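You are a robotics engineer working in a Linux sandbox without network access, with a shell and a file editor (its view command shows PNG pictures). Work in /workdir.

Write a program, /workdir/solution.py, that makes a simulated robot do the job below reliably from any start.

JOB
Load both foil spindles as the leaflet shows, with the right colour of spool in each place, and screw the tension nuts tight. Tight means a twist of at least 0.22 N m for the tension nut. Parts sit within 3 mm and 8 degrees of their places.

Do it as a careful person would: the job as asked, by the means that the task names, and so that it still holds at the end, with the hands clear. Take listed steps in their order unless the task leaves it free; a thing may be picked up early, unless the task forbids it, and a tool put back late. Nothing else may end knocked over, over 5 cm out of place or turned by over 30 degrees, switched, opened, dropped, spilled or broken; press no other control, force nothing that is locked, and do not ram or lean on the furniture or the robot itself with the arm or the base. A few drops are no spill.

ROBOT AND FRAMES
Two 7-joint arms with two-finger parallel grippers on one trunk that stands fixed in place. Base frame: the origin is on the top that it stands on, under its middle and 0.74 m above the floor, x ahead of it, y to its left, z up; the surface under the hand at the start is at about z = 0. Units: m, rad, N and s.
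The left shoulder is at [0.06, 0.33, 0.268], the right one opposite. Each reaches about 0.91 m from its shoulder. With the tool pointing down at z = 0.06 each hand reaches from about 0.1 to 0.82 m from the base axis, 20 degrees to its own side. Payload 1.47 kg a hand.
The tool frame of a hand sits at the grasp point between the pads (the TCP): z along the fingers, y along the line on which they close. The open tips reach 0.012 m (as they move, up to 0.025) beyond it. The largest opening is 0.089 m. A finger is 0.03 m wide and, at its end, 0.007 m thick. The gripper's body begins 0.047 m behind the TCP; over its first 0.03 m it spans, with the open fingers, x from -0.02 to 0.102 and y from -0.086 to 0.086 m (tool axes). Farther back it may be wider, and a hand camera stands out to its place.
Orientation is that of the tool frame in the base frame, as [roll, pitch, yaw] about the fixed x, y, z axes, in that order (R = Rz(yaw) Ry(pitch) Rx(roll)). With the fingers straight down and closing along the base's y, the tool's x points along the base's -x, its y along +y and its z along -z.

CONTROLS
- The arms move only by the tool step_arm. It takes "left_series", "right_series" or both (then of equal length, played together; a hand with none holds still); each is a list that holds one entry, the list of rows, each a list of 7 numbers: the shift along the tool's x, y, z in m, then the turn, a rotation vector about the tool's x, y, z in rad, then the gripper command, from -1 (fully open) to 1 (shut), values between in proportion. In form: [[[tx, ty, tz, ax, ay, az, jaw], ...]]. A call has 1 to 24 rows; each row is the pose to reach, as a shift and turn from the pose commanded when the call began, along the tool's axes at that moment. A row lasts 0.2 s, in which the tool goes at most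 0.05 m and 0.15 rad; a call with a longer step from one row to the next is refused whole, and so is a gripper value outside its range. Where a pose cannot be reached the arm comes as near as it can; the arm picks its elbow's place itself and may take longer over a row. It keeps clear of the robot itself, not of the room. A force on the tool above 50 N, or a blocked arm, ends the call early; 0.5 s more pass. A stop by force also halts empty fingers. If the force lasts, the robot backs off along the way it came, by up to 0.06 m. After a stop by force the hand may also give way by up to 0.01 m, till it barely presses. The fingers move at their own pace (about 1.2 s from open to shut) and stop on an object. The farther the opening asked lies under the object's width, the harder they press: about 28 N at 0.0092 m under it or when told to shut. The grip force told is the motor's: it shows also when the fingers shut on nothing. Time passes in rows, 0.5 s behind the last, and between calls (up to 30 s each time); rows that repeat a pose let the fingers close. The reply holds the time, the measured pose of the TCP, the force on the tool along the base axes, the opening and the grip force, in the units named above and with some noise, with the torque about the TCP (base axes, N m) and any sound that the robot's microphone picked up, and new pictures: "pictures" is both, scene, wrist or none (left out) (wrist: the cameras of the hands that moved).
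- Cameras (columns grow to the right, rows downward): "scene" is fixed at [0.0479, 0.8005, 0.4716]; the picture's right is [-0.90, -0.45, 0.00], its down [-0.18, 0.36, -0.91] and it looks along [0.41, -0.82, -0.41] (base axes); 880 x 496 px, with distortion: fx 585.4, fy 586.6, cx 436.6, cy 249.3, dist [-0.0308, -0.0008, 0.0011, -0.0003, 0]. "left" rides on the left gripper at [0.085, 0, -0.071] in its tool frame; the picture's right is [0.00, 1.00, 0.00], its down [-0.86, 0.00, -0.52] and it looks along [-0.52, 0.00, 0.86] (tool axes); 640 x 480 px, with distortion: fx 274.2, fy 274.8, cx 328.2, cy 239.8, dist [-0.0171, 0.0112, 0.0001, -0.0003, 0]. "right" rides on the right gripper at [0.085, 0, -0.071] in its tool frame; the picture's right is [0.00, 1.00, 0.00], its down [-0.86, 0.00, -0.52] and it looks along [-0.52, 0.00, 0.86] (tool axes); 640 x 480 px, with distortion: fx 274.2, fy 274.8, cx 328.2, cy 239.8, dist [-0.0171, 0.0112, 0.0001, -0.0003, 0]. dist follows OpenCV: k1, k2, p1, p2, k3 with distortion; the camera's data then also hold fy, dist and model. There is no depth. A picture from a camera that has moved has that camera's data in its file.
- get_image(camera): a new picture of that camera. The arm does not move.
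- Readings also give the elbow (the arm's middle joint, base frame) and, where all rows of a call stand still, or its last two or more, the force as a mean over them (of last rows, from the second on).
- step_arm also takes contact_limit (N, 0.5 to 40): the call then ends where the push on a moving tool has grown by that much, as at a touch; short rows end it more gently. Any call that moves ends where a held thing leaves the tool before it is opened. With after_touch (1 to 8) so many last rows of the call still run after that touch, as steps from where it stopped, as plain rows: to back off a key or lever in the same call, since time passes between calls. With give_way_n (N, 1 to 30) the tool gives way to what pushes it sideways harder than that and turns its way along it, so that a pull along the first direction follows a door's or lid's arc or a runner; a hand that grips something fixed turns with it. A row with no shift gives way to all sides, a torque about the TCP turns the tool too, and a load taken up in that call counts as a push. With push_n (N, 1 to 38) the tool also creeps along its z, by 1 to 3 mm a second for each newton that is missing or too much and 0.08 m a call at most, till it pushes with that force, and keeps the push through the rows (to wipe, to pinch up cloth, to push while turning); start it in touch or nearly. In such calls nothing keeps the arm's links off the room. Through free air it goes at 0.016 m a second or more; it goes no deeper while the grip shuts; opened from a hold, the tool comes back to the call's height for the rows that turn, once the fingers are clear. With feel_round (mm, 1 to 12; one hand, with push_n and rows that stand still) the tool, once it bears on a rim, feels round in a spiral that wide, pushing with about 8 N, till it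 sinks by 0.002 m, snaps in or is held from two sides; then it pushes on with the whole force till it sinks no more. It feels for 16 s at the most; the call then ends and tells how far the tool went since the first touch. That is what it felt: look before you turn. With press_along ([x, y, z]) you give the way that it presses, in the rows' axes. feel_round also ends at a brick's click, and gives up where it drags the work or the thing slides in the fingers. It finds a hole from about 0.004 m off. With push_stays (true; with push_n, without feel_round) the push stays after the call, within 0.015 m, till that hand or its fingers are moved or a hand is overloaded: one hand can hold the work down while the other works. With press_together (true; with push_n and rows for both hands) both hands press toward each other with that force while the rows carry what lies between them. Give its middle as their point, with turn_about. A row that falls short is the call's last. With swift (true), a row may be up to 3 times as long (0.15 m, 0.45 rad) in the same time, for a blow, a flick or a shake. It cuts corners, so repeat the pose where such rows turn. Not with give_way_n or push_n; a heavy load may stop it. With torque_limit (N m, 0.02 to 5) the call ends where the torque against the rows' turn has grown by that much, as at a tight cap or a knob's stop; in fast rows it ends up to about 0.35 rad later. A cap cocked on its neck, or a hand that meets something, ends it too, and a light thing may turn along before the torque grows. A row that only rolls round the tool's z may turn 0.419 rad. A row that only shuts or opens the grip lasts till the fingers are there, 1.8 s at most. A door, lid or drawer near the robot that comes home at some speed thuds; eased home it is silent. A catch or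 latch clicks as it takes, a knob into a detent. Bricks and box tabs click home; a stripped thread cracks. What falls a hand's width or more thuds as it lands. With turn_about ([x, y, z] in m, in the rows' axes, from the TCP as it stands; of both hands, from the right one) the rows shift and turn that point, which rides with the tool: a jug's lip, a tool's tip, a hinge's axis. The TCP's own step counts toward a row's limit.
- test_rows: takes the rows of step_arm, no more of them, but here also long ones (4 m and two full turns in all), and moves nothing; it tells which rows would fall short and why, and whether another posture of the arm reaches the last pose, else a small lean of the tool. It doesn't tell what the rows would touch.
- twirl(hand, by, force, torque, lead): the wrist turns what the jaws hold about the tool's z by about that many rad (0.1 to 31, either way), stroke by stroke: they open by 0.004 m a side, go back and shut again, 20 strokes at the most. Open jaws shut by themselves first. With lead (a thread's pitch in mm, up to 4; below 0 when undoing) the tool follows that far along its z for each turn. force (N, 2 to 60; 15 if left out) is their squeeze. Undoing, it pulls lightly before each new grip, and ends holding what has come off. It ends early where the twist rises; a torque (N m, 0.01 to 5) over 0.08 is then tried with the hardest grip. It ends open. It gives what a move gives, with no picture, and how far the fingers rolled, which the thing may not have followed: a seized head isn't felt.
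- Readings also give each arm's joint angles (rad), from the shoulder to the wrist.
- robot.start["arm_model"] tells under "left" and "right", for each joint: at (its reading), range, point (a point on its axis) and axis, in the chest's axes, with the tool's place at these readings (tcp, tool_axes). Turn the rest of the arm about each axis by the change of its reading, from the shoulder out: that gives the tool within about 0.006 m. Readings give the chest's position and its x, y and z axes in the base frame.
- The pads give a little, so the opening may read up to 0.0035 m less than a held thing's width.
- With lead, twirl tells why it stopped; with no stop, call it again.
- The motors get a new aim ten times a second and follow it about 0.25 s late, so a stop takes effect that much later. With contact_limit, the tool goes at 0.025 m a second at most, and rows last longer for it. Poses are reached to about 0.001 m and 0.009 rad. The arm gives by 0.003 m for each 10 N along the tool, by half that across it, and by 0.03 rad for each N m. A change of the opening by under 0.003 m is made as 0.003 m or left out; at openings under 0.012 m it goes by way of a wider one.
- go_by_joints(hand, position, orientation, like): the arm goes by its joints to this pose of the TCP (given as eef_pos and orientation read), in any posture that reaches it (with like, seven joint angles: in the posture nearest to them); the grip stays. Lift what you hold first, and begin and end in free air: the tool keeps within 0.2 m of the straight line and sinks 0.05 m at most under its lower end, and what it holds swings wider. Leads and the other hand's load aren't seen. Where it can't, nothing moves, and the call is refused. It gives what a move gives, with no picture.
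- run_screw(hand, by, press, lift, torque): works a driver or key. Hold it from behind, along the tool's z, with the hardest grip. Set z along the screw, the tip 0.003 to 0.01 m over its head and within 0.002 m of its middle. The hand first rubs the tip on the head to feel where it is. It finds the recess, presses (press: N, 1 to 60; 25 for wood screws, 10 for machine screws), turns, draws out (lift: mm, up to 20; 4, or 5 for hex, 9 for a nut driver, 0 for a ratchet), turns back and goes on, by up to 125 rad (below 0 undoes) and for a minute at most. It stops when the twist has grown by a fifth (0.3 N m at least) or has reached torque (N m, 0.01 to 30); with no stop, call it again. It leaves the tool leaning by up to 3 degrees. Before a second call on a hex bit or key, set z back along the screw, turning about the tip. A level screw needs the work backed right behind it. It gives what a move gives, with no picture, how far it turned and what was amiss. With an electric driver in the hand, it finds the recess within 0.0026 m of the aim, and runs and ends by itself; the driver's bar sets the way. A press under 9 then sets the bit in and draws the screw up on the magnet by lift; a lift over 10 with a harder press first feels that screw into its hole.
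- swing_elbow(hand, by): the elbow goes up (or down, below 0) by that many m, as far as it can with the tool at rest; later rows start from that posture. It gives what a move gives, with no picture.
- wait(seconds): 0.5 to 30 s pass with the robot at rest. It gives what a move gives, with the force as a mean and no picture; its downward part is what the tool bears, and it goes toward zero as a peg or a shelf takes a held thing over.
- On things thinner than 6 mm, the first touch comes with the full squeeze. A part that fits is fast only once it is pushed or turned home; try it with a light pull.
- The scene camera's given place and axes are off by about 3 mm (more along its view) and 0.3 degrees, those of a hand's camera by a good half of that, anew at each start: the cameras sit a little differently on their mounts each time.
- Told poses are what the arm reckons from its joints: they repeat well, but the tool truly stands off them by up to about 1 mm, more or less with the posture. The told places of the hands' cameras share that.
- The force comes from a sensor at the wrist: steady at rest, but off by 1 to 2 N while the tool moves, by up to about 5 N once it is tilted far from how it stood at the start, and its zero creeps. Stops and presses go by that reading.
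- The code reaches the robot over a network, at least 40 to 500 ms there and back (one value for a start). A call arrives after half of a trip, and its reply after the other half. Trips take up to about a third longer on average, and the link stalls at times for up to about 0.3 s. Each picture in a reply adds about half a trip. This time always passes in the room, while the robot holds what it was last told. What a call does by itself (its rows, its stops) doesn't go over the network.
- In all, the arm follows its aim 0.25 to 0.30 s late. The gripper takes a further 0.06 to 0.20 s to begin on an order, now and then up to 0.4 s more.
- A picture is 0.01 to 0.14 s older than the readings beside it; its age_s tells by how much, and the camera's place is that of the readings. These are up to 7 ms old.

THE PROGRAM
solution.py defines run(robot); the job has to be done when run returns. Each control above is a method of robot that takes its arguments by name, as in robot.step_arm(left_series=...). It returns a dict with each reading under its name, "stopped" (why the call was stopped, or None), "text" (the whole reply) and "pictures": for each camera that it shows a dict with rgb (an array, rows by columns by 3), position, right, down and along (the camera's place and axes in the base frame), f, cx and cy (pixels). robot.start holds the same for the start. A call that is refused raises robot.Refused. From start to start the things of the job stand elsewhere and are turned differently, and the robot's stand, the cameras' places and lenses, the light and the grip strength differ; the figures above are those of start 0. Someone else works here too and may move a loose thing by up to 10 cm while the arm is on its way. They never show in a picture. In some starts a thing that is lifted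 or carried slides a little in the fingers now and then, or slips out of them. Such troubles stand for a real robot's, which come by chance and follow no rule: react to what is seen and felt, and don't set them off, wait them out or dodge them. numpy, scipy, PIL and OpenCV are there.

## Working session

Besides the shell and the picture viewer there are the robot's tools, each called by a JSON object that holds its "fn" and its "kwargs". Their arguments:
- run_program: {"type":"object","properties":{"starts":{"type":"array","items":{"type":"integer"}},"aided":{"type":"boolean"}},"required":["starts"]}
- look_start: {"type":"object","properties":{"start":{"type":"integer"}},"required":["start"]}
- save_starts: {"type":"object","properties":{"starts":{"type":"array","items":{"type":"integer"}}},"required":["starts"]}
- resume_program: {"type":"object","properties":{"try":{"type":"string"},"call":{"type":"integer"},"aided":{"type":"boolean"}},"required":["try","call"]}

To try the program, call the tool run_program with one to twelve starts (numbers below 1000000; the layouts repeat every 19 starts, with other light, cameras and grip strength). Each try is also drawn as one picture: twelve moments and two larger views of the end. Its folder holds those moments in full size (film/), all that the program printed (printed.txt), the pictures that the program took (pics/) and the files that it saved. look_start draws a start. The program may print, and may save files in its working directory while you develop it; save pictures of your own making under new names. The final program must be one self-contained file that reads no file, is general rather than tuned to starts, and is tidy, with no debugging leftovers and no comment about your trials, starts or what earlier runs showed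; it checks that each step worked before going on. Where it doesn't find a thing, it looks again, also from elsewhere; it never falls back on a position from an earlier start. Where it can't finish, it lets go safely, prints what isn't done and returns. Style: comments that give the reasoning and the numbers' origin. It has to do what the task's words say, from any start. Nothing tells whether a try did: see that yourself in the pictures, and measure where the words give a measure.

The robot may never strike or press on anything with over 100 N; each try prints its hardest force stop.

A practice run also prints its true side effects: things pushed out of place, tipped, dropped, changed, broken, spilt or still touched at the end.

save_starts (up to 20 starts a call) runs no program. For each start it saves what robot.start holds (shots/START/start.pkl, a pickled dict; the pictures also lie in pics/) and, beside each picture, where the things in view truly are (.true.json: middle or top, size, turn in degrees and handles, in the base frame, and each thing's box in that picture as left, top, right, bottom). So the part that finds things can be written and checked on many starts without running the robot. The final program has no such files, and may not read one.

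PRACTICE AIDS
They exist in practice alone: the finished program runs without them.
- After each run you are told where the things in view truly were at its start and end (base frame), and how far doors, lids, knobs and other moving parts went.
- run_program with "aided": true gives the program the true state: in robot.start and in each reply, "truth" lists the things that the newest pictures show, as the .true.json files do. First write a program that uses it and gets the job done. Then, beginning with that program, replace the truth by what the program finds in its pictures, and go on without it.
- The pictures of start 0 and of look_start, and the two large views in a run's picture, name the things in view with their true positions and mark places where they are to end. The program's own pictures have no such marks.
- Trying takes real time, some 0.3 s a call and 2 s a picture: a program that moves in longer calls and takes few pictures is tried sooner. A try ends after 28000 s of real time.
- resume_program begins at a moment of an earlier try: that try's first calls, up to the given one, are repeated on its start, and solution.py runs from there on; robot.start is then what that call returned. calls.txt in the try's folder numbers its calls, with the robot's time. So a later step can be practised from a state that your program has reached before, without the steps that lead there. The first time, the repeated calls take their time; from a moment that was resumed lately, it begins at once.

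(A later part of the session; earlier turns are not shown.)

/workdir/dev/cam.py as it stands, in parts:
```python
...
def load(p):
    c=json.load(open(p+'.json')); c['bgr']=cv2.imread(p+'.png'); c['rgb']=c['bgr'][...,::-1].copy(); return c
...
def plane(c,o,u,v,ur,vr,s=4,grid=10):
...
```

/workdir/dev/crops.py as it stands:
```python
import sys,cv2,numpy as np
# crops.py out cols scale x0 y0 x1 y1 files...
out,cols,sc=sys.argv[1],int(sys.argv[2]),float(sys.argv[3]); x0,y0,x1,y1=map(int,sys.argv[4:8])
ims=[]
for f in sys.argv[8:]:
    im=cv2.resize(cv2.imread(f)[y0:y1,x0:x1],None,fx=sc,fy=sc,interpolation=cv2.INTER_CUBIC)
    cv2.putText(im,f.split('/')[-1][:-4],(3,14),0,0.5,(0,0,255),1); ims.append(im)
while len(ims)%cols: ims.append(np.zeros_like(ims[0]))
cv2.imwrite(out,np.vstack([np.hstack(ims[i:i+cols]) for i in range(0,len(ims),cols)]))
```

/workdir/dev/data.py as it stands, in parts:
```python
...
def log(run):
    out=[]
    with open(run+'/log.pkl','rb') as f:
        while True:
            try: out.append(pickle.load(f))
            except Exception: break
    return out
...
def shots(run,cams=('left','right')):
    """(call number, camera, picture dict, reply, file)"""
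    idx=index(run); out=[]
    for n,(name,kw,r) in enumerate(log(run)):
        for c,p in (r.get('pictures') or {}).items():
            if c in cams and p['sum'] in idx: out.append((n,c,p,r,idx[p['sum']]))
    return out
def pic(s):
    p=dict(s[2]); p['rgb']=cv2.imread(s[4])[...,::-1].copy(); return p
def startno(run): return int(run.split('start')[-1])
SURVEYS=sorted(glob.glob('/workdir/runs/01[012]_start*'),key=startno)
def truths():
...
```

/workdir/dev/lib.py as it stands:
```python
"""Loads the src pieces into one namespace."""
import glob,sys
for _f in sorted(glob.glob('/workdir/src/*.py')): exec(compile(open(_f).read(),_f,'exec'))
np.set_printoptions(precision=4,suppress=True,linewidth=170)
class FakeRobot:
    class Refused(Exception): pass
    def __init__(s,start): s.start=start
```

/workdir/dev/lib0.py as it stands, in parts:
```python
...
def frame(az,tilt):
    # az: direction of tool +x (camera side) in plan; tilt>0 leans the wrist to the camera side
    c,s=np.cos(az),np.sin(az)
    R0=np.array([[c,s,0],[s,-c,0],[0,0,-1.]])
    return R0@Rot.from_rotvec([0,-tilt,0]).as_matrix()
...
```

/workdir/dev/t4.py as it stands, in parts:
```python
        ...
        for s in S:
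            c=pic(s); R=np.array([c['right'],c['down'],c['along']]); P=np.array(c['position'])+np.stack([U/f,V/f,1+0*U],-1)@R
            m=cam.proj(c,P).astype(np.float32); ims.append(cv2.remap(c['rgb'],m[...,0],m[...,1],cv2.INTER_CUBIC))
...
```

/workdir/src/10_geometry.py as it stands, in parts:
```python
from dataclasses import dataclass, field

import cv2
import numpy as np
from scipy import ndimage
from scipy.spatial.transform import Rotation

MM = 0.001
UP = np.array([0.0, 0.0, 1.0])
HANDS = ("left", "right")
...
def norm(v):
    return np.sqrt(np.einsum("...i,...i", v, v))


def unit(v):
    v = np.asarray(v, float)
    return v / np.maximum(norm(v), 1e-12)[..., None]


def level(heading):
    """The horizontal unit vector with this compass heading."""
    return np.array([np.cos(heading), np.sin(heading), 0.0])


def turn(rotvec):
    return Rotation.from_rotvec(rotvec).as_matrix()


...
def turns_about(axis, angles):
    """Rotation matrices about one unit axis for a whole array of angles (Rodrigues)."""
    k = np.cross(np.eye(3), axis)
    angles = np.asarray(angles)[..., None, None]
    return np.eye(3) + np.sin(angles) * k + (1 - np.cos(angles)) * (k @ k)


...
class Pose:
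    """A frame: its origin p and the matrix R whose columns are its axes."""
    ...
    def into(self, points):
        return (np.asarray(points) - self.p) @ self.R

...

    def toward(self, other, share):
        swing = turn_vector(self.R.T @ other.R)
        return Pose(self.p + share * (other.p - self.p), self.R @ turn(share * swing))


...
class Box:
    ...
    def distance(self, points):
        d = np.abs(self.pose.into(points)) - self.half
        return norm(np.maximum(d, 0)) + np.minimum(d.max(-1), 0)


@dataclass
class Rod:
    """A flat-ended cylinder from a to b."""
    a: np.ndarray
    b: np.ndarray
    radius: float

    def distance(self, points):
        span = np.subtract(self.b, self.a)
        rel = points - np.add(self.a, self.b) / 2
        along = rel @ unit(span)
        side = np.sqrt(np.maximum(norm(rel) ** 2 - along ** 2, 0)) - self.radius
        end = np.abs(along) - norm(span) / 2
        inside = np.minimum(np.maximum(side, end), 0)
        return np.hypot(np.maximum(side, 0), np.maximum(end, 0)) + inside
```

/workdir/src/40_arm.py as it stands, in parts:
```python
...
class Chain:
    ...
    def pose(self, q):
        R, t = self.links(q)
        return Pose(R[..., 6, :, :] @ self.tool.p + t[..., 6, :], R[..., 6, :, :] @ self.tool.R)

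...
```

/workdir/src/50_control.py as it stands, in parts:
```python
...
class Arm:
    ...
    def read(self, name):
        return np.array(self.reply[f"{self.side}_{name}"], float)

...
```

View /workdir/dev/a.png

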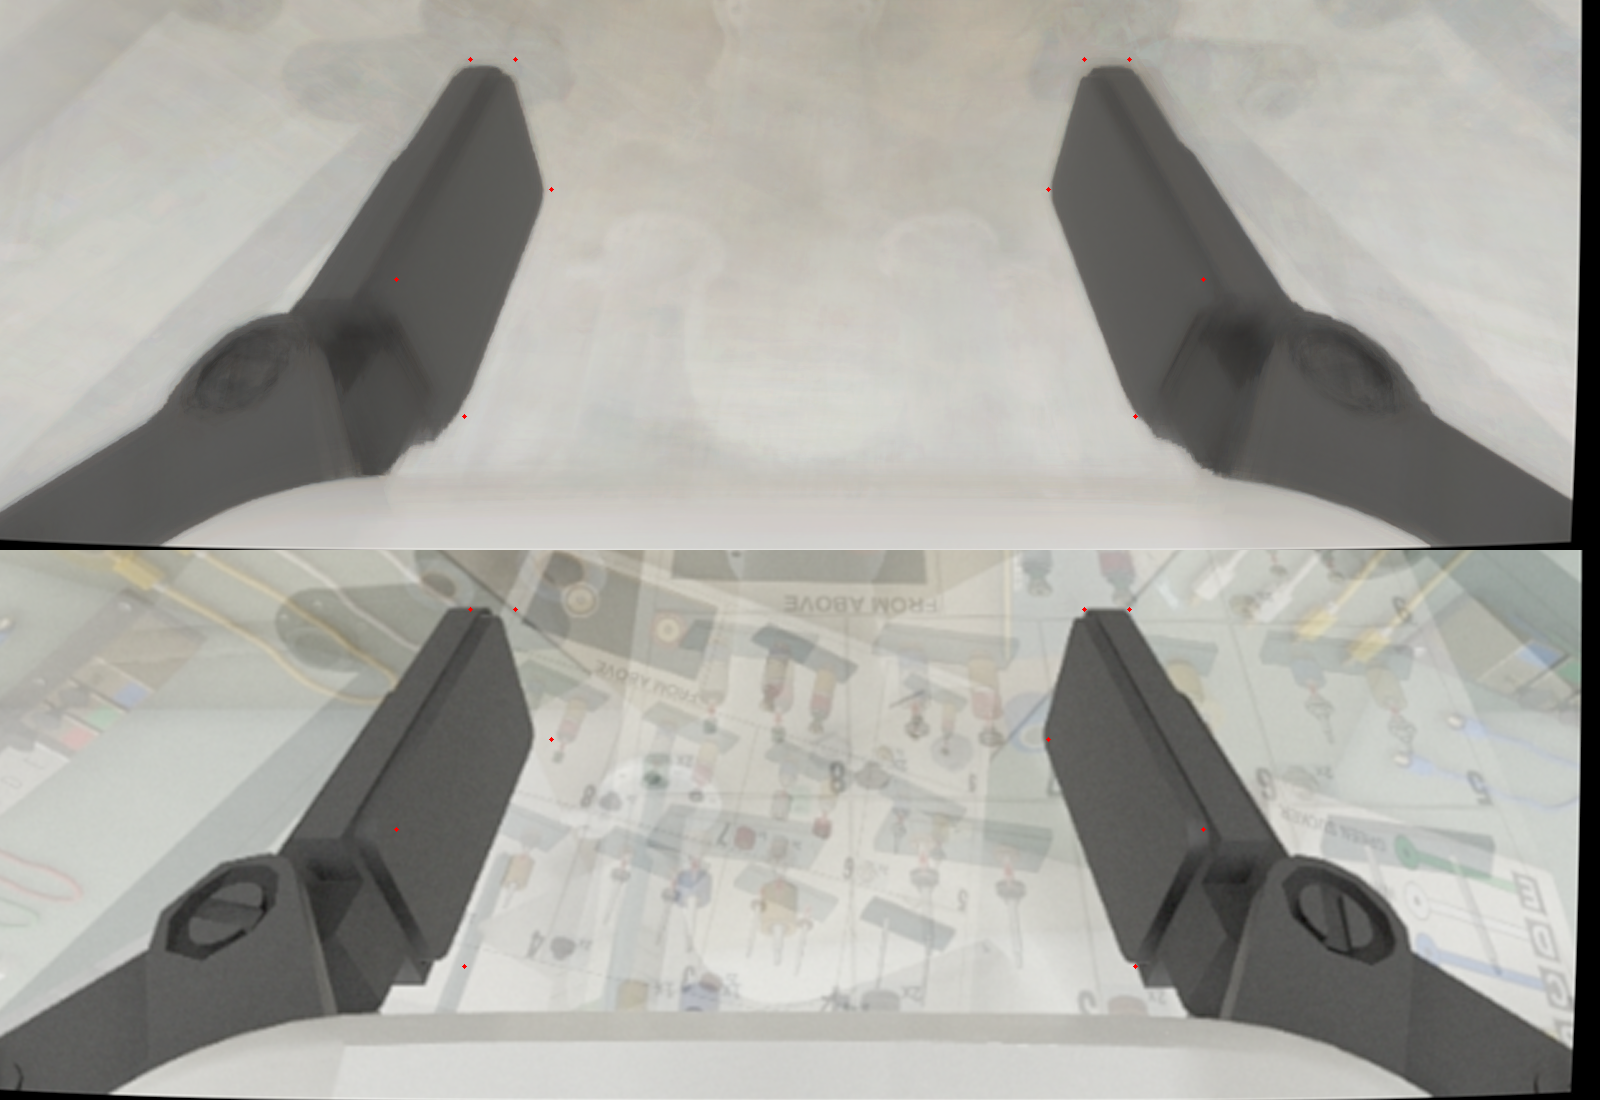

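```bash
cd /workdir && ls runs/004_start2/pics | grep png | tr '\n' ' '; echo; ls runs/006_start2/pics | grep png | tr '\n' ' '; echo; ls runs/008_start2/pics runs/009_start2/pics | grep png | tr '\n' ' '; head -30 runs/006_start2/printed.txt | cut -c1-200
```

```text
000_left.png 000_right.png 000_scene.png 004_left.png 005_right.png 006_left.png 007_left.png 008_left.png 010_left.png 011_left.png 013_left.png 015_left.png 017_left.png 019_left.png 019_scene.png 021_left.png 021_scene.png 025_left.png 025_scene.png 026_left.png 026_scene.png 029_left.png 029_scene.png 
156_left.png 163_left.png 163_scene.png 165_left.png 165_scene.png 167_left.png 171_right.png 178_right.png 178_scene.png 180_right.png 180_scene.png 182_right.png 186_left.png 194_left.png 194_scene.png 196_left.png 196_scene.png 198_left.png 201_left.png 209_left.png 209_scene.png 211_left.png 211_scene.png 213_left.png 
221_right.png 228_right.png 228_scene.png 229_right.png 229_scene.png 230_scene.png 233_scene.png 236_scene.png 239_scene.png 221_right.png 228_right.png 228_scene.png 273_right.png 273_scene.png dict_keys(['stopped', 'text', 'time_s', 'left_eef_pos', 'left_orientation', 'left_contact_force', 'left_moment', 'left_gripper_width', 'left_grip_force', 'left_joint angles', 'left_elbow', 'right_eef_
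wide foil spool 1 left cost 0.63 plan 0.4s
  travel 2 2 0.02 q [ 0.79  0.46 -0.14  1.8  -0.59  0.91  1.83] dq 0.004
   hover 259.0 z 0.1293 err [-0.2  0.1  0.2] [3. 1. 1.] F [-0.1 -0.4 -0. ] M [ 0.07 -0.04  0.01] w 0.068 0.1 
   down 262.1 z 0.0497 err [-0.1 -0.1  0.6] [3. 1. 1.] F [-0.1 -0.4  0.1] M [ 0.07 -0.02  0.02] w 0.068 0.2 
   shut 264.2 z 0.0496 err [-0.2 -0.2  0.5] [3. 1. 1.] F [-0.1 -0.3  0.3] M [ 0.04 -0.01  0.  ] w 0.0496 27.3 
   lift 266.1 z 0.1290 err [ 0.3  0.2 -0.1] [3. 1. 1.] F [-0.4 -0.3 -1.4] M [ 0.07 -0.09  0.  ] w 0.0496 27.4 
  travel 1 1 0.01 q [ 0.86  0.22  0.16  1.81 -0.63  1.05  1.59] dq 0.004
   above 270.5 z 0.2220 err [ 0.1 -0.5 -0.1] [1. 2. 3.] F [-0.3 -0.3 -0.9] M [ 0.02 -0.07  0.  ] w 0.0496 27.0 
     truth [([0.448, -0.096, 0.197], 0)] [ 0.4483 -0.0959  0.    ]
   on 274.2 z 0.1925 err [0.1 0.  0.4] [1. 2. 3.] F [-0.2  0.  -0.7] M [ 0.    0.01 -0.01] w 0.0496 27.5 
   seat 278.3 z 0.1256 err [ 0.  -0.5  1.5] [ 1. -0.  3.] F [-0.3 -0.3  2. ] M [ 0.05 -0.05  0.  ] w 0.0496 27.9 
   open 279.8 z 0.1242 err [ 0.  -0.4  0.1] [ 1. -0.  3.] F [-0.1 -0.3  0.9] M [ 0.02 -0.01  0.01] w 0.068 0.1 
   up 281.5 z 0.2481 err [-0.2  0.   0. ] [ 1. -0.  1.] F [-0.3  0.  -0.1] M [ 0.03 -0.06  0.  ] w 0.068 0.1 
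  travel 1 1 0.01 q [ 0.  -0.6  0.   2.1  0.   1.5  0. ] dq 0.005
end cone 0 right cost 0.38 plan 0.4s
  travel 1 2 0.01 q [ 1.06  0.35  0.23  1.94 -0.1   0.86 -0.75] dq 0.03
   hover 290.8 z 0.1155 err [-0.3  0.  -0.2] [ 4. -2.  1.] F [-0.1 -0.3 -0.5] M [-0.01  0.04  0.01] w 0.0601 0.1 
   down 293.9 z 0.0354 err [ 0.2  0.1 -0.3] [ 3. -0. -0.] F [ 0.5 -0.6 -0.8] M [0.08 0.06 0.  ] w 0.0601 0.0 
   shut 296.0 z 0.0357 err [0.2 0.2 0. ] [ 4. -2. -0.] F [ 0.5 -0.6 -0.6] M [0.05 0.08 0.  ] w 0.0407 27.2 
   lift 297.7 z 0.1160 err [-0.4 -0.2  0.3] [ 1. -1. -0.] F [ 0.  -0.5 -0.8] M [0.06 0.   0.  ] w 0.0407 27.1 
  travel 1 1 0.01 q [ 0.72  0.16  0.03  1.82 -0.01  1.16 -0.81] dq 0.047
   above 300.5 z 0.2086 err [ 0.4  0.2 -0.1] [-0. -1. -2.] F [ 0.4 -0.2 -1.3] M [0.05 0.04 0.  ] w 0.0407 27.7 
     truth [([0.44, 0.026, 0.184], 180)] [0.4397 0.0259 0.    ]
   on 304.2 z 0.1787 err [-0.1  0.3  0. ] [-0. -1. -2.] F [-0.2 -0.3 -0.9] M [ 0.06  0.   -0.01] w 0.0407 27.4 
   seat 306.8 z 0.1492 err [-0.5  0.2  0.5] [-0. -1. -2.] F [ 0.1 -0.5  0.4] M [0.06 0.09 0.  ] w 0.0407 27.3 
   open 308.2 z 0.1486 err [-0.1  0.4 -0.1] [-0. -1. -2.] F [ 0.4 -0.8 -0.4] M [ 0.13  0.07 -0.01] w 0.0601 0.1 
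   up 309.6 z 0.2348 err [-0.  -0.2  0.1] [ 2. -1. -2.] F [ 0.  -0.1 -0.8] M [ 0.01  0.01 -0.01] w 0.0601 0.0 
  travel 1 1 0.01 q [ 0.  -0.6  0.   2.1  0.   1.5  0. ] dq 0.005
end cone 1 left cost 0.98 plan 0.3s
```

```bash
cd /workdir && ls runs/005_start2/pics | grep png | grep -v scene | tr '\n' ' '; F=$(ls runs/005_start2/pics/*_scene.png | tail -n +2 | awk 'NR%2==1' | sed 's/_scene.png//'); L=""; for f in $F; do L="$L $(ls ${f}_left.png ${f}_right.png 2>/dev/null)"; done; echo $L; python3 dev/crops.py dev/a.png 4 1.25 130 130 530 440 $(echo $L | cut -d' ' -f1,2,3,5,6,7,8,9) runs/006_start2/pics/{163_left,178_right,209_left}.png runs/008_start2/pics/228_right.png
```

```text
000_left.png 000_right.png 002_left.png 010_left.png 012_left.png 014_left.png 018_right.png 026_right.png 028_right.png 030_right.png 034_left.png 042_left.png 044_left.png 046_left.png 051_left.png 059_left.png 061_left.png 063_left.png 067_right.png 075_right.png 077_right.png 079_right.png 084_left.png 091_left.png 093_left.png 095_left.png 100_right.png 107_right.png 109_right.png 111_right.png 114_right.png 121_right.png 123_right.png 125_right.png 128_left.png 135_left.png 137_left.png 139_left.png runs/005_start2/pics/010_left.png runs/005_start2/pics/026_right.png runs/005_start2/pics/042_left.png runs/005_start2/pics/059_left.png runs/005_start2/pics/075_right.png runs/005_start2/pics/091_left.png runs/005_start2/pics/107_right.png runs/005_start2/pics/121_right.png runs/005_start2/pics/135_left.png
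```

View /workdir/dev/a.png

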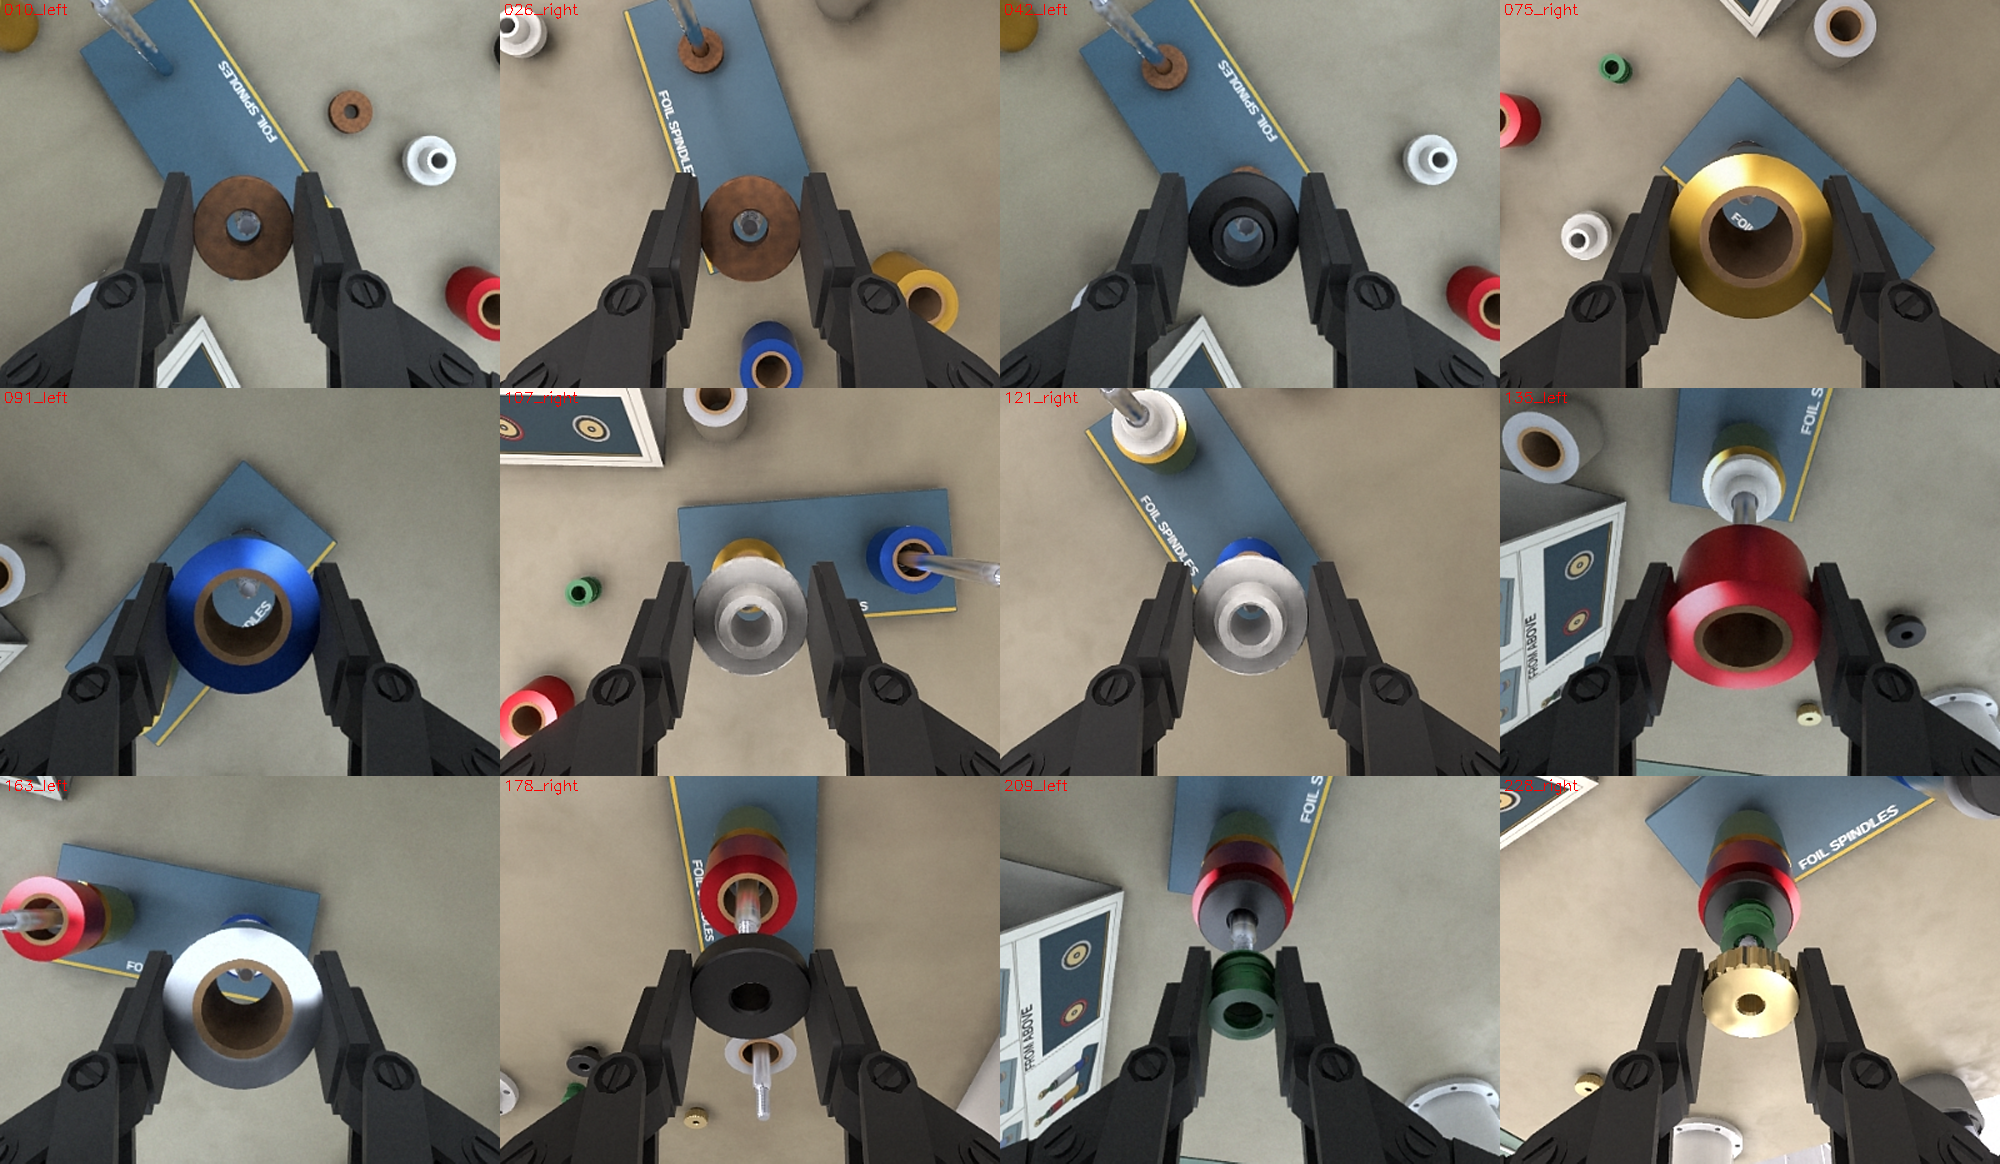

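```bash
cd /workdir && python3 - <<'EOF'
import re
p='src/10_geometry.py'; s=open(p).read()
s=s.replace('''from dataclasses import dataclass, field

import cv2
import numpy as np
from scipy import ndimage
from scipy.spatial.transform import Rotation
''','''from dataclasses import dataclass
from functools import cached_property
from itertools import product

import cv2
import numpy as np
from scipy.spatial.transform import Rotation
''')
s=s.replace('''    def toward(self, other, share):''','''    def __matmul__(self, inner):
        return Pose(self.out(inner.p), self.R @ inner.R)

    def inverse(self):
        return Pose(-self.p @ self.R, self.R.T)

    def toward(self, other, share):''')
s=s.replace('''        return norm(np.maximum(d, 0)) + np.minimum(d.max(-1), 0)
''','''        return norm(np.maximum(d, 0)) + np.minimum(d.max(-1), 0)

    def hides(self, eye, points):
        """Which of the points lie behind this box, seen from the eye (slab test)."""
        start = self.pose.into(eye)
        ray = self.pose.into(points) - start + 1e-12
        a, b = (self.half - start) / ray, (-start - self.half) / ray
        enter, leave = np.minimum(a, b).max(-1), np.maximum(a, b).min(-1)
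        return np.maximum(enter, 0) < np.minimum(leave, 1)
''')
s=s.replace('''        return np.hypot(np.maximum(side, 0), np.maximum(end, 0)) + inside
''','''        return np.hypot(np.maximum(side, 0), np.maximum(end, 0)) + inside

    def hides(self, eye, points):
        """Which of the points lie behind this rod: the line of sight is tested where it
        comes nearest to the axis between the two end planes."""
        span = np.subtract(self.b, self.a)
        start, ray, axis = eye - self.a, points - eye, unit(span)
        ends = (np.array([[0], [norm(span)]]) - start @ axis) / (ray @ axis + 1e-12)
        enter, leave = np.maximum(ends.min(0), 0), np.minimum(ends.max(0), 1)
        start, ray = np.cross(start, axis), np.cross(ray, axis)
        nearest = np.clip(-(ray @ start) / (norm(ray) ** 2 + 1e-12), enter, leave)
        return (enter < leave) & (norm(start + nearest[:, None] * ray) < self.radius)
''')
open(p,'w').write(s)
EOF
cd dev && cat > t5.py <<'EOF'
import cam,cv2,numpy as np,glob
# rectified leaflet and plate from close views of layout 2
c=cam.load('/workdir/runs/005_start2/pics/010_left'); a=np.radians(-86); u=np.array([np.cos(a),np.sin(a),0]); v=np.array([np.sin(a),-np.cos(a),0])
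A=cam.plane(c,[.444,-.035,.016],u,v,(-135,135),(-70,70),3)
from data import *
out=[A]
for run,k in (('012_start44',2),('012_start39',1)):
    t=[t for t in truths()[startno(run)%19] if 'leaf' in t['name']][0]; a=np.radians(t['yaw']); u=np.array([np.cos(a),np.sin(a),0]); w=np.array([-np.sin(a),np.cos(a),0])
    s=np.radians(55); v=-(w*np.cos(s)+np.array([0,0,np.sin(s)])); o=np.array(t['centre'])*[1,1,0]-w*0.0965
    for k in (1,2):
        c=pic(shots('/workdir/runs/'+run)[k]); c['bgr']=c['rgb'][...,::-1].copy(); out.append(cam.plane(c,o,u,v,(-230,230),(-200,30),1.76,20))
out=[cv2.resize(o,(810,420)) for o in out]; out.append(0*out[0])
cv2.imwrite('a.png',np.vstack([np.hstack(out[i:i+2]) for i in (0,2,4)]))
EOF
rm a.png; python3 t5.py
```

```text
(no output)
```

View /workdir/dev/a.png

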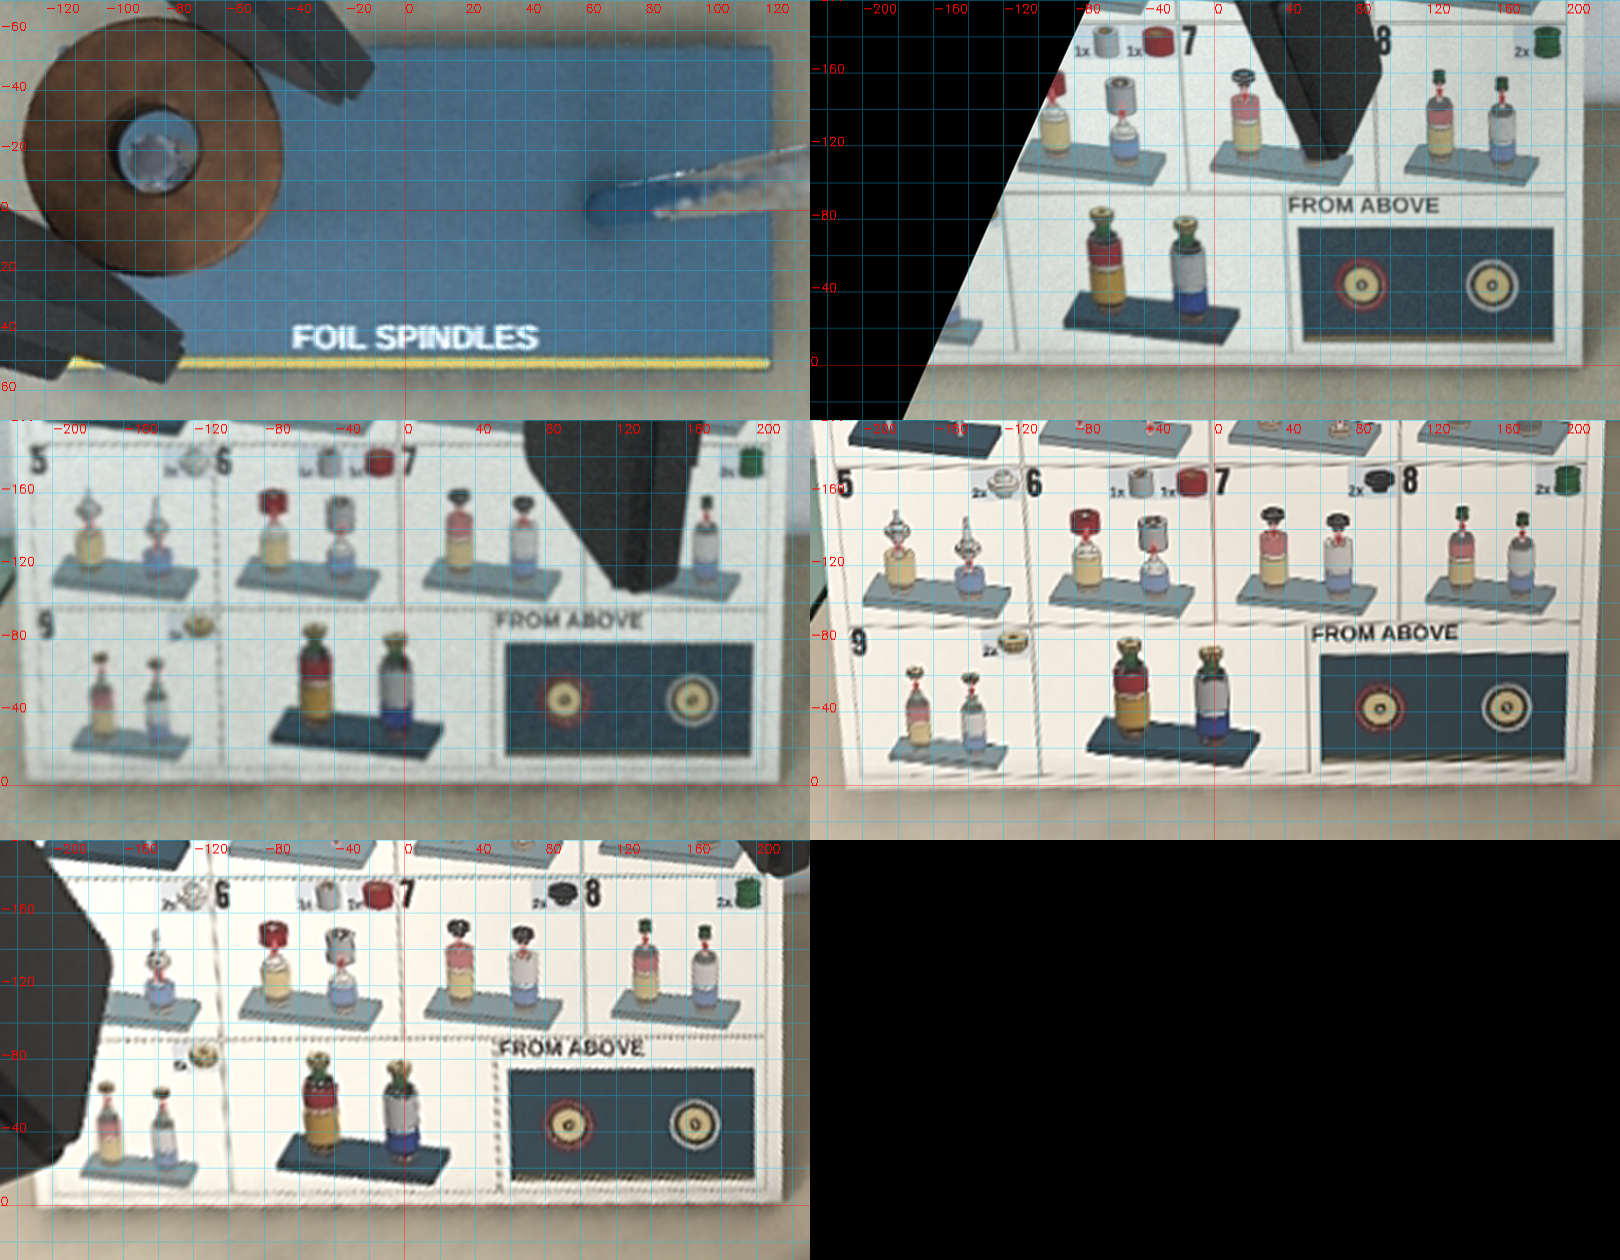

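```bash
cd /workdir && cat > src/20_things.py <<'EOF'
# --------------------------------------------------------------------------------------
# The things of the job. Sizes are in mm, measured in close-up pictures.
# --------------------------------------------------------------------------------------

def lines(*pairs, spacing=2 * MM):
    """Edge samples along straight lines: rows of a point and the stretch it stands for."""
    samples = []
    for a, b in np.array(pairs, float):
        count = int(norm(b - a) / spacing) + 1
        along = a + (np.arange(count)[:, None] + 0.5) / count * (b - a)
        samples.append(np.c_[along, np.tile((b - a) / count, (count, 1))])
    return np.concatenate(samples)


def circle(radius, z):
    """Edge samples, about 2 mm apart, round the z axis."""
    count = int(np.pi * radius / MM) + 6
    a = np.arange(count) * 2 * np.pi / count
    return np.c_[radius * np.cos(a), radius * np.sin(a), np.full(count, z),
                 2 * np.pi * radius / count * np.c_[-np.sin(a), np.cos(a), 0 * a]]


class Kind:
    """A kind of part. All are turned shapes with a bore, given by the (radius, height)
    corners of their outer wall. Their own frame is in the middle, z along the bore."""

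    def __init__(self, name, wall, bore, colours, mouth=None, core=None):
        self.name, self.bore, self.colours = name, bore * MM, colours
        self.radius, self.height = np.max(wall, 0) * MM
        self.wall = np.array(wall) * MM - [0, self.height / 2]
        self.two_way = np.allclose(self.wall, self.wall[::-1] * [1, -1])
        rings = [(r * MM, end * self.height / 2)
                 for r in (mouth or bore, core) if r for end in (-1, 1)]
        self.circles = np.concatenate([circle(r, z) for r, z in [*self.wall, *rings]])

    def in_sight(self, eye, points):
        """Which points on the part are not hidden by the part itself."""
        steps = np.geomspace(0.5 * MM, 2 * self.radius, 12)[:, None, None]
        x, y, z = np.moveaxis(points + steps * unit(eye - points), -1, 0)
        r, outer = np.hypot(x, y), np.interp(z, self.wall[:, 1], self.wall[:, 0], 0, 0)
        return ~((r > self.bore + 0.1 * MM) & (r < outer - 0.1 * MM)).any(0)

    def edges(self, eye):
        """The rims and the two outlines of each wall that can be seen from the eye."""
        found = [self.circles]
        for (r0, z0), (r1, z1) in zip(self.wall, self.wall[1:]):
            if z1 > z0:
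                graze = (r0 + (r1 - r0) * (eye[2] - z0) / (z1 - z0)) / max(norm(eye[:2]), MM)
                for side in (-1, 1) if abs(graze) < 1 else ():
                    out = level(np.arctan2(eye[1], eye[0]) + side * np.arccos(graze))
                    found.append(lines((r0 * out + z0 * UP, r1 * out + z1 * UP)))
        found = np.concatenate(found)
        return found[self.in_sight(eye, found[:, :3])]

    def depth(self, tilt):
        """How far the part reaches below its middle when its axis is tilted from upright."""
        return (self.wall @ [abs(np.sin(tilt)), -np.cos(tilt)]).max()

    def rests(self):
        """The tilts at which it can lie: one for each side of its convex outline."""
        hull = cv2.convexHull(np.float32(np.r_[self.wall, self.wall * [-1, 1]] / MM))[:, 0]
        dr, dz = (np.roll(hull, -1, 0) - hull).T
        tilts = np.unique(np.arctan2(np.abs(dz), dr).round(4).astype(float))
        return tilts[tilts < 1.6] if self.two_way else tilts


def spool(colour, height, looks):
    return Kind(f"{colour} spool", [(25, 0), (25, height)], 12.5, looks, core=15.5)


# Glossy parts also take on the paler colours listed after their own when they glare.
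DISC = Kind("brake disc", [(19, 0), (19, 10)], 6.5, ("cork",))
CONE = Kind("end cone", [(21, 0), (21, 10), (12, 10), (10, 22)], 6.5, ("black", "grey"), mouth=7.2)
DOUBLE = Kind("double cone", [(10, 0), (12, 12), (21, 12), (21, 22), (12, 22), (10, 34)], 6.5,
              ("white",), mouth=7.2)
GOLD, SILVER = spool("gold", 50, ("gold",)), spool("silver", 50, ("white", "grey"))
RED, BLUE = spool("red", 30, ("red",)), spool("blue", 30, ("blue",))
SPRING = Kind("tension spring", [(12, 0), (12, 20)], 6.5, ("green",))
NUT = Kind("tension nut", [(9, 0), (9, 7), (16.7, 7), (16.7, 16)], 4.2, ("brass", "white"), mouth=4.8)
KINDS = (DISC, CONE, DOUBLE, GOLD, SILVER, RED, BLUE, SPRING, NUT)


def attitude(heading, tilt):
    """Axes of a part whose own z is tilted from upright toward a heading."""
    return turns_about(UP, heading) @ turn([0, tilt, 0])


@dataclass(eq=False)
class Part:
    kind: Kind
    pose: Pose
    score: float = 1.0      # how well the best picture of it matched

    @property
    def axis(self):
        return self.pose.R[:, 2]

    def solids(self):
        return [Rod(*self.pose.out([z0 * UP, z1 * UP]), max(r0, r1))
                for (r0, z0), (r1, z1) in zip(self.kind.wall, self.kind.wall[1:]) if z1 > z0]


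class Stand:
    """The plate with its two spindles. Seen from the front, which is the edge with the
    yellow stripe, x points to the right."""
    HALF = np.array([0.120, 0.055])
    TOP, SHOULDER, TIP = 0.016, 0.152, 0.169    # plate, end of the 12 mm shaft, end of the stud
    FEET = np.array([[-0.061, 0, 0], [0.061, 0, 0]])
    STRIPE = -0.051

    @classmethod
    def edges(cls, eye):
        """The plate's upper edges, and the lower ones on the sides that face the eye."""
        corners = np.c_[cls.HALF * [(-1, -1), (1, -1), (1, 1), (-1, 1)], np.full(4, cls.TOP)]
        pairs = []
        for a, b in zip(corners, np.roll(corners, -1, 0)):
            pairs.append((a, b))
            if np.cross(b - a, UP) @ (eye - a) > 0:
                pairs.append((a - cls.TOP * UP, b - cls.TOP * UP))
        pairs += [[(x, cls.STRIPE + y, cls.TOP) for x in (-0.116, 0.116)] for y in (-1.5 * MM, 1.5 * MM)]
        return lines(*pairs, spacing=4 * MM)


class Leaflet:
    """The sloping board. Its frame is under the middle of its lower edge, x to the right."""
    SLOPE = turn([np.radians(55), 0, 0])
    HALF_WIDTH, LENGTH = 0.21, 0.325
    PANEL = np.array([(0.056, 0.013, 0), (0.195, 0.013, 0), (0.195, 0.076, 0), (0.056, 0.076, 0)]) @ SLOPE.T

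    @classmethod
    def edges(cls, eye):
        """The board's outline and the dark panel that shows the stand from above."""
        board = [(-1, 0, 0), (1, 0, 0), (1, 1, 0), (-1, 1, 0)] * np.r_[cls.HALF_WIDTH, cls.LENGTH, 0] @ cls.SLOPE.T
        return lines(*[(shape[k - 1], shape[k]) for shape in (board, cls.PANEL) for k in range(4)], spacing=6 * MM)

    @classmethod
    def solid(cls, pose):
        middle = pose @ Pose(cls.SLOPE @ [0, cls.LENGTH / 2, 0], cls.SLOPE)
        return Box(middle, (cls.HALF_WIDTH + 3 * MM, cls.LENGTH / 2 + 3 * MM, 4 * MM))


class Fingers:
    """The wide open fingers as the hand's own camera sees them, in the tool frame."""
    OUTLINE = np.array([[(14, 45.0, 10.8), (-14, 45.0, 10.8)], [(-15, 45.0, 9), (-15, 45.0, -22)],
                        [(15, 47.5, 11.3), (15, 51.0, 11.3)], [(15, 52.3, 9), (15, 52.3, -6)]]) * MM

    @classmethod
    def edges(cls, eye):
        return lines(*cls.OUTLINE, *cls.OUTLINE * [1, -1, 1], spacing=MM)


EOF
cat > src/30_view.py <<'EOF'
# --------------------------------------------------------------------------------------
# Pictures: colours, edges, and fitting a known shape to them
# --------------------------------------------------------------------------------------

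# Colours are judged against the table, which takes out each camera's cast and exposure.
# A tone is (brightness, red - green, green - blue) in log units; against true grey the
# beige table has this tint:
TABLE_TINT = np.float32([0.05, 0.13])
TONES = np.float32([[1 / 3, 1 / 3, 1 / 3], [1, -1, 0], [0, 1, -1]])

# Ranges of hue (degrees), saturation and brightness. Shade and glare keep the hue.
ANY = (-999, 999)
COLOURS = {
    "table": ((45, 95), (0.085, 0.21), (-0.75, 0.4)),
    "red": ((-45, 25), (0.40, 9), ANY),
    "cork": ((30, 56), (0.30, 0.65), (-0.95, 0.15)),
    "brass": ((58, 100), (0.21, 0.50), (-0.45, 9)),
    "gold": ((62, 100), (0.45, 9), ANY),
    "green": ((115, 170), (0.25, 9), ANY),
    "teal": ((180, 235), (0.10, 0.72), (-9, 0.1)),
    "blue": ((215, 290), (0.45, 9), ANY),
    "black": (ANY, (0, 0.16), (-9, -0.6)),
    "grey": (ANY, (0, 0.075), (-0.6, 0.05)),
    "white": (ANY, (0, 0.09), (0.05, 9)),
}


def pick_pixels(image, pixels, outside=0):
    """The image's values at a two-dimensional array of fractional pixel positions."""
    return cv2.remap(image, np.float32(pixels), None, cv2.INTER_LINEAR, borderValue=outside)


class View:
    """One picture from a hand's camera. `hiders` are solids that may stand in the way,
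    and `patch` is a set of points most of which show bare table."""

    def __init__(self, picture, shift=0.0, hiders=(), patch=None):
        self.rgb, self.hiders, self.patch = np.float32(picture["rgb"]), list(hiders), patch
        self.camera = Pose(np.add(picture["position"], shift),
                           np.transpose([picture[key] for key in ("right", "down", "along")]))
        self.focus = np.array([picture["f"], picture.get("fy", picture["f"])])
        self.middle = np.array([picture["cx"], picture["cy"]])
        self.dist = np.array(picture.get("dist", np.zeros(5)), float)
        self.size = np.array(self.rgb.shape[1::-1])
        self.masks, self.fields = {}, {}

    def project(self, points):
        q = self.camera.into(points)
        x, y = np.moveaxis(np.clip(q[..., :2] / np.maximum(q[..., 2:], 1e-6), -2, 2), -1, 0)
        k1, k2, p1, p2, k3 = self.dist
        r2 = x * x + y * y
        gain = 1 + r2 * (k1 + r2 * (k2 + r2 * k3)) * (r2 < 3) + 2 * (p1 * y + p2 * x)
        return np.stack([x * gain + p2 * r2, y * gain + p1 * r2], -1) * self.focus + self.middle

    def on_plane(self, pixels, z):
        """Where the lines of sight through these pixels meet the height z."""
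        flat = cv2.undistortPoints(((pixels - self.middle) / self.focus).reshape(-1, 1, 2),
                                   np.eye(3), self.dist)[:, 0]
        rays = np.c_[flat, np.ones(len(flat))] @ self.camera.R.T
        return self.camera.p + rays * (z - self.camera.p[2]) / np.minimum(rays[:, 2:], -1e-3)

    def shows(self, points, hiders=()):
        """Which of the points are in the picture and not behind anything known."""
        seen = (np.abs(self.project(points) - self.size / 2) < self.size / 2 - 3).all(-1)
        for solid in [*self.hiders, *hiders]:
            seen[seen] = ~solid.hides(self.camera.p, points[seen])
        return seen

    @cached_property
    def tone(self):
        """Hue, saturation and brightness of each pixel."""
        tone = cv2.transform(np.log(cv2.GaussianBlur(self.rgb, (0, 0), 0.8) + 4), TONES)
        patch = self.patch[self.shows(self.patch)]
        samples = pick_pixels(tone, self.project(patch)[None])[0] if len(patch) > 20 else tone[:240:8, ::8].reshape(-1, 3)
        table = np.median(samples, 0)
        for share in (60, 40):      # close in on the commonest tone
            off = norm((samples - table) * [0.1, 1, 1])
            table = np.median(samples[off <= np.percentile(off, share)], 0)
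        tone -= table - np.r_[0, TABLE_TINT].astype(np.float32)
        saturation, hue = cv2.cartToPolar(tone[..., 1], tone[..., 2], angleInDegrees=True)
        return np.dstack([(hue + 50) % 360 - 50, saturation, tone[..., 0]])

    def mask(self, *colours):
        if colours not in self.masks:
            found = [cv2.inRange(self.tone, *np.transpose(COLOURS[name])) for name in colours]
            self.masks[colours] = np.float32(np.any(found, 0))
        return self.masks[colours]

    def share(self, points, *colours, hiders=()):
        """The share of those of the points in sight that have one of these colours."""
        points = points[self.shows(points, hiders)]
        return float(pick_pixels(self.mask(*colours), self.project(points)[None]).mean()) if len(points) else 0.0

    def edge_field(self, blur):
        """Per pixel, the direction of the edge through it as (cos, sin) of twice its
        normal's angle, so that the contrast's sign doesn't matter. The length is near 1
        on the crest of any edge that stands out of the grain, however faint."""
        if blur not in self.fields and blur:
            self.fields[blur] = cv2.GaussianBlur(self.edge_field(0), (0, 0), blur) * np.hypot(blur, 1)
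        elif blur not in self.fields:
            tone = cv2.transform(np.log(cv2.GaussianBlur(self.rgb, (0, 0), 0.6) + EDGE_FLOOR), TONES)
            gx, gy = cv2.Scharr(tone, -1, 1, 0), cv2.Scharr(tone, -1, 0, 1)
            xx, xy, yy = (cv2.transform(a * b, np.ones((1, 3))) for a, b in ((gx, gx), (gx, gy), (gy, gy)))
            crest = cv2.dilate(xx + yy, np.ones((3, 3))) + 6 * np.median((xx + yy)[:280:4, ::4])
            self.fields[blur] = np.dstack([xx - yy, 2 * xy]) / (crest[..., None] + 1e-9)
        return np.float32(self.fields[blur])

    def trace(self, shape, pose, hiders):
        """A shape's edge samples in sight: the points, their normals in the picture and
        their lengths in pixels, and which share of the shape's edges that is."""
        edges = shape.edges(pose.into(self.camera.p))
        points, stretch = pose.out(edges[:, :3]), edges[:, 3:] @ pose.R.T
        seen = self.shows(points, hiders)
        points, stretch = points[seen], stretch[seen]
        along = self.project(points + stretch / 2) - self.project(points - stretch / 2)
        return points, unit(along[:, ::-1] * [1, -1]), norm(along), seen.mean()

EDGE_FLOOR = 60


@dataclass
class Match:
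    pose: Pose
    score: float = 0.0      # mean agreement of the edges in sight: 0 by chance, 1 at best
    seen: float = 0.0       # the share of the edges that is in sight
    length: float = 0.0     # and their length in pixels


def freedom(shifts=(), turns=()):
    """The ways in which a pose may be off, each as long as it may be off."""
    return np.array([[*v, 0, 0, 0] for v in shifts] + [[0, 0, 0, *v] for v in turns])


def on_table(shift, yaw=0.0):
    return freedom(shift * np.eye(3)[:2], [yaw * UP] if yaw else [])


def fit(view, shape, pose, ways, hiders=(), pull=0.03):
    """Move a shape along the given ways until its edges lie best on the picture's: first
    over a grid that covers all of them, then over ever finer ones. `pull` is the score
    that going a whole way costs; it holds what the picture can't tell."""
    def grid(*halves):
        return np.stack(np.meshgrid(*[np.arange(-k, k + 1) for k in halves]), -1).reshape(-1, len(ways))

    guess, off = pose, np.zeros(len(ways))
    for stage in ((None,), (1.0, 0.5), (0.3, 0.1)):
        points, normals, lengths, seen = view.trace(shape, pose, hiders)
        if len(points) < 20:
            return Match(guess)
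        pixels = view.project(points)
        motion = ways[:, None, :3] + np.cross(ways[:, None, 3:], points - pose.p)
        flow = (view.project(points + 0.01 * motion) - pixels) / 0.01
        across = np.einsum("wni,ni->wn", flow, normals)
        weights = np.c_[normals[:, 0] ** 2 - normals[:, 1] ** 2, 2 * normals.prod(1)]
        weights = np.float32(weights * lengths[:, None] / lengths.sum()).ravel()
        # Combine the ways so that each moves the edges on its own, by `reach` pixels.
        reach, combined = np.linalg.eigh(across @ across.T / len(points))
        reach, step = np.sqrt(reach + 1), np.zeros(len(ways))
        for pitch in stage:
            if pitch is None:
                pitch = max(1.0, 2 * (reach.prod() / 1500) ** (1 / len(ways)))
                trials, blur = grid(*np.ceil(reach / pitch)), round(pitch)
            else:
                trials, blur = grid(*[2 if len(ways) < 5 else 1] * len(ways)), 0
            trials = step + (pitch * trials / reach) @ combined.T
            moved = pixels + (trials @ flow.reshape(len(ways), -1)).reshape(len(trials), -1, 2)
            scores = pick_pixels(view.edge_field(blur), moved).reshape(len(trials), -1) @ weights
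            best = np.argmax(scores - pull * norm(off + trials) ** 2)
            step = trials[best]
        off = off + step
        pose = Pose(guess.p + off @ ways[:, :3], turn(off @ ways[:, 3:]) @ guess.R)
    return Match(pose, float(scores[best]), seen, lengths.sum())


EOF
cd dev && cat > vis.py <<'EOF'
from lib import *
def toolpose(reply,side): return Pose(np.array(reply[side+'_eef_pos']),Rotation.from_euler('xyz',reply[side+'_orientation']).as_matrix())
def overlay(view,items,box=None,scale=2,text=None,field=False):
    im=view.rgb[...,::-1].astype(np.uint8)
    if field: im=cv2.cvtColor((255*norm(view.edge_field(0))).clip(0,255).astype(np.uint8),cv2.COLOR_GRAY2BGR)
    x0,y0,x1,y1=[int(v) for v in (box if box is not None else (0,0,*view.size))]
    im=cv2.warpAffine(im,np.float32([[scale,0,(0.5-x0)*scale-0.5],[0,scale,(0.5-y0)*scale-0.5]]),(int(round((x1-x0)*scale)),int(round((y1-y0)*scale))),flags=cv2.INTER_CUBIC)
    for it in items:
        shape,pose=it[:2]; pts=view.trace(shape,pose,it[3] if len(it)>3 else ())[0]
        for p in view.project(pts):
            u,v=((p-[x0,y0]+0.5)*scale-0.5).round().astype(int)
            if 0<=v<im.shape[0] and 0<=u<im.shape[1]: im[v,u]=(255,0,255)
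        if len(it)>2 and it[2]: cv2.putText(im,it[2],tuple(((view.project(pose.p)-[x0,y0])*scale+[-25,-18]).astype(int)),0,0.4,(0,0,255))
    if text: cv2.putText(im,text,(2,11),0,0.38,(0,255,255))
    return im
def around(view,items,text=None,size=200,margin=1.3,**k):
    px=view.project(items[0][1].out(items[0][0].edges(items[0][1].into(view.camera.p))[:,:3])); c=(px.max(0)+px.min(0))/2; h=int(max(np.ptp(px,axis=0).max()/2*margin,8)); c=c.astype(int)
    return cv2.resize(overlay(view,items,(c[0]-h,c[1]-h,c[0]+h,c[1]+h),size/2/h,text,**k),(size,size))
def sheet(ims,cols,out='/workdir/dev/a.png'):
    ims=list(ims)
    while len(ims)%cols: ims.append(0*ims[0])
    cv2.imwrite(out,np.vstack([np.hstack(ims[i:i+cols]) for i in range(0,len(ims),cols)]))
EOF
cat > t6.py <<'EOF'
from vis import *
from data import *
import time
ims=[]; O=[]; t=time.time()
for r in SURVEYS:
    for side in HANDS:
        res=[]
        for s in shots(r,(side,)):
            if side+'_eef_pos' not in s[3]: continue
            v=View(pic(s)); T=toolpose(s[3],side); m=fit(v,Fingers,T,freedom(0.005*T.R.T),pull=0.01); res.append([*T.into(m.pose.p)*1e3,m.score])
        if len(ims)<4: ims.append(overlay(v,[(Fingers,m.pose)],(120,270,530,430),2.2,field=len(ims)%2))
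        res=np.array(res); O.append(np.r_[np.median(res,0),res[:,:3].std(0)])
O=np.array(O); print(O[:14].round(2)); print(O.mean(0),O.std(0),time.time()-t); sheet(ims,2)
EOF
rm a.png; python3 t6.py
```

```text
[[-0.34  0.36  2.09  0.73  1.3   1.2   0.13]
 [ 0.13  0.67 -0.41  0.81  0.92  0.96  0.27]
 [ 0.44 -2.39  0.36  0.76  1.33  1.01  0.05]
 [-1.07 -2.2   0.84  0.76  0.74  0.91  0.09]
 [-0.96 -0.81  2.1   0.76  0.96  1.06  0.07]
 [ 1.26 -0.04 -0.58  0.8   0.71  0.69  0.19]
 [ 0.37 -1.17 -0.4   0.76  0.88  1.41  0.04]
 [-1.13  0.18  0.18  0.8   1.13  0.66  0.15]
 [ 1.53 -1.81  2.31  0.75  0.67  1.26  0.16]
 [ 1.01 -0.78 -0.02  0.81  0.85  0.59  0.06]
 [-1.12  2.23 -1.88  0.78  1.15  1.38  0.27]
 [-3.05  1.03  1.53  0.76  1.04  0.89  0.09]
 [-0.53 -0.99 -0.45  0.72  1.23  1.12  0.13]
 [-0.79  0.09  0.82  0.81  0.86  0.79  0.16]]
[-0.2599 -0.4292  0.3742  0.7554  1.0195  0.9847  0.1351] [1.3268 1.1474 1.6067 0.0335 0.2627 0.2857 0.0731] 4.244683265686035
```

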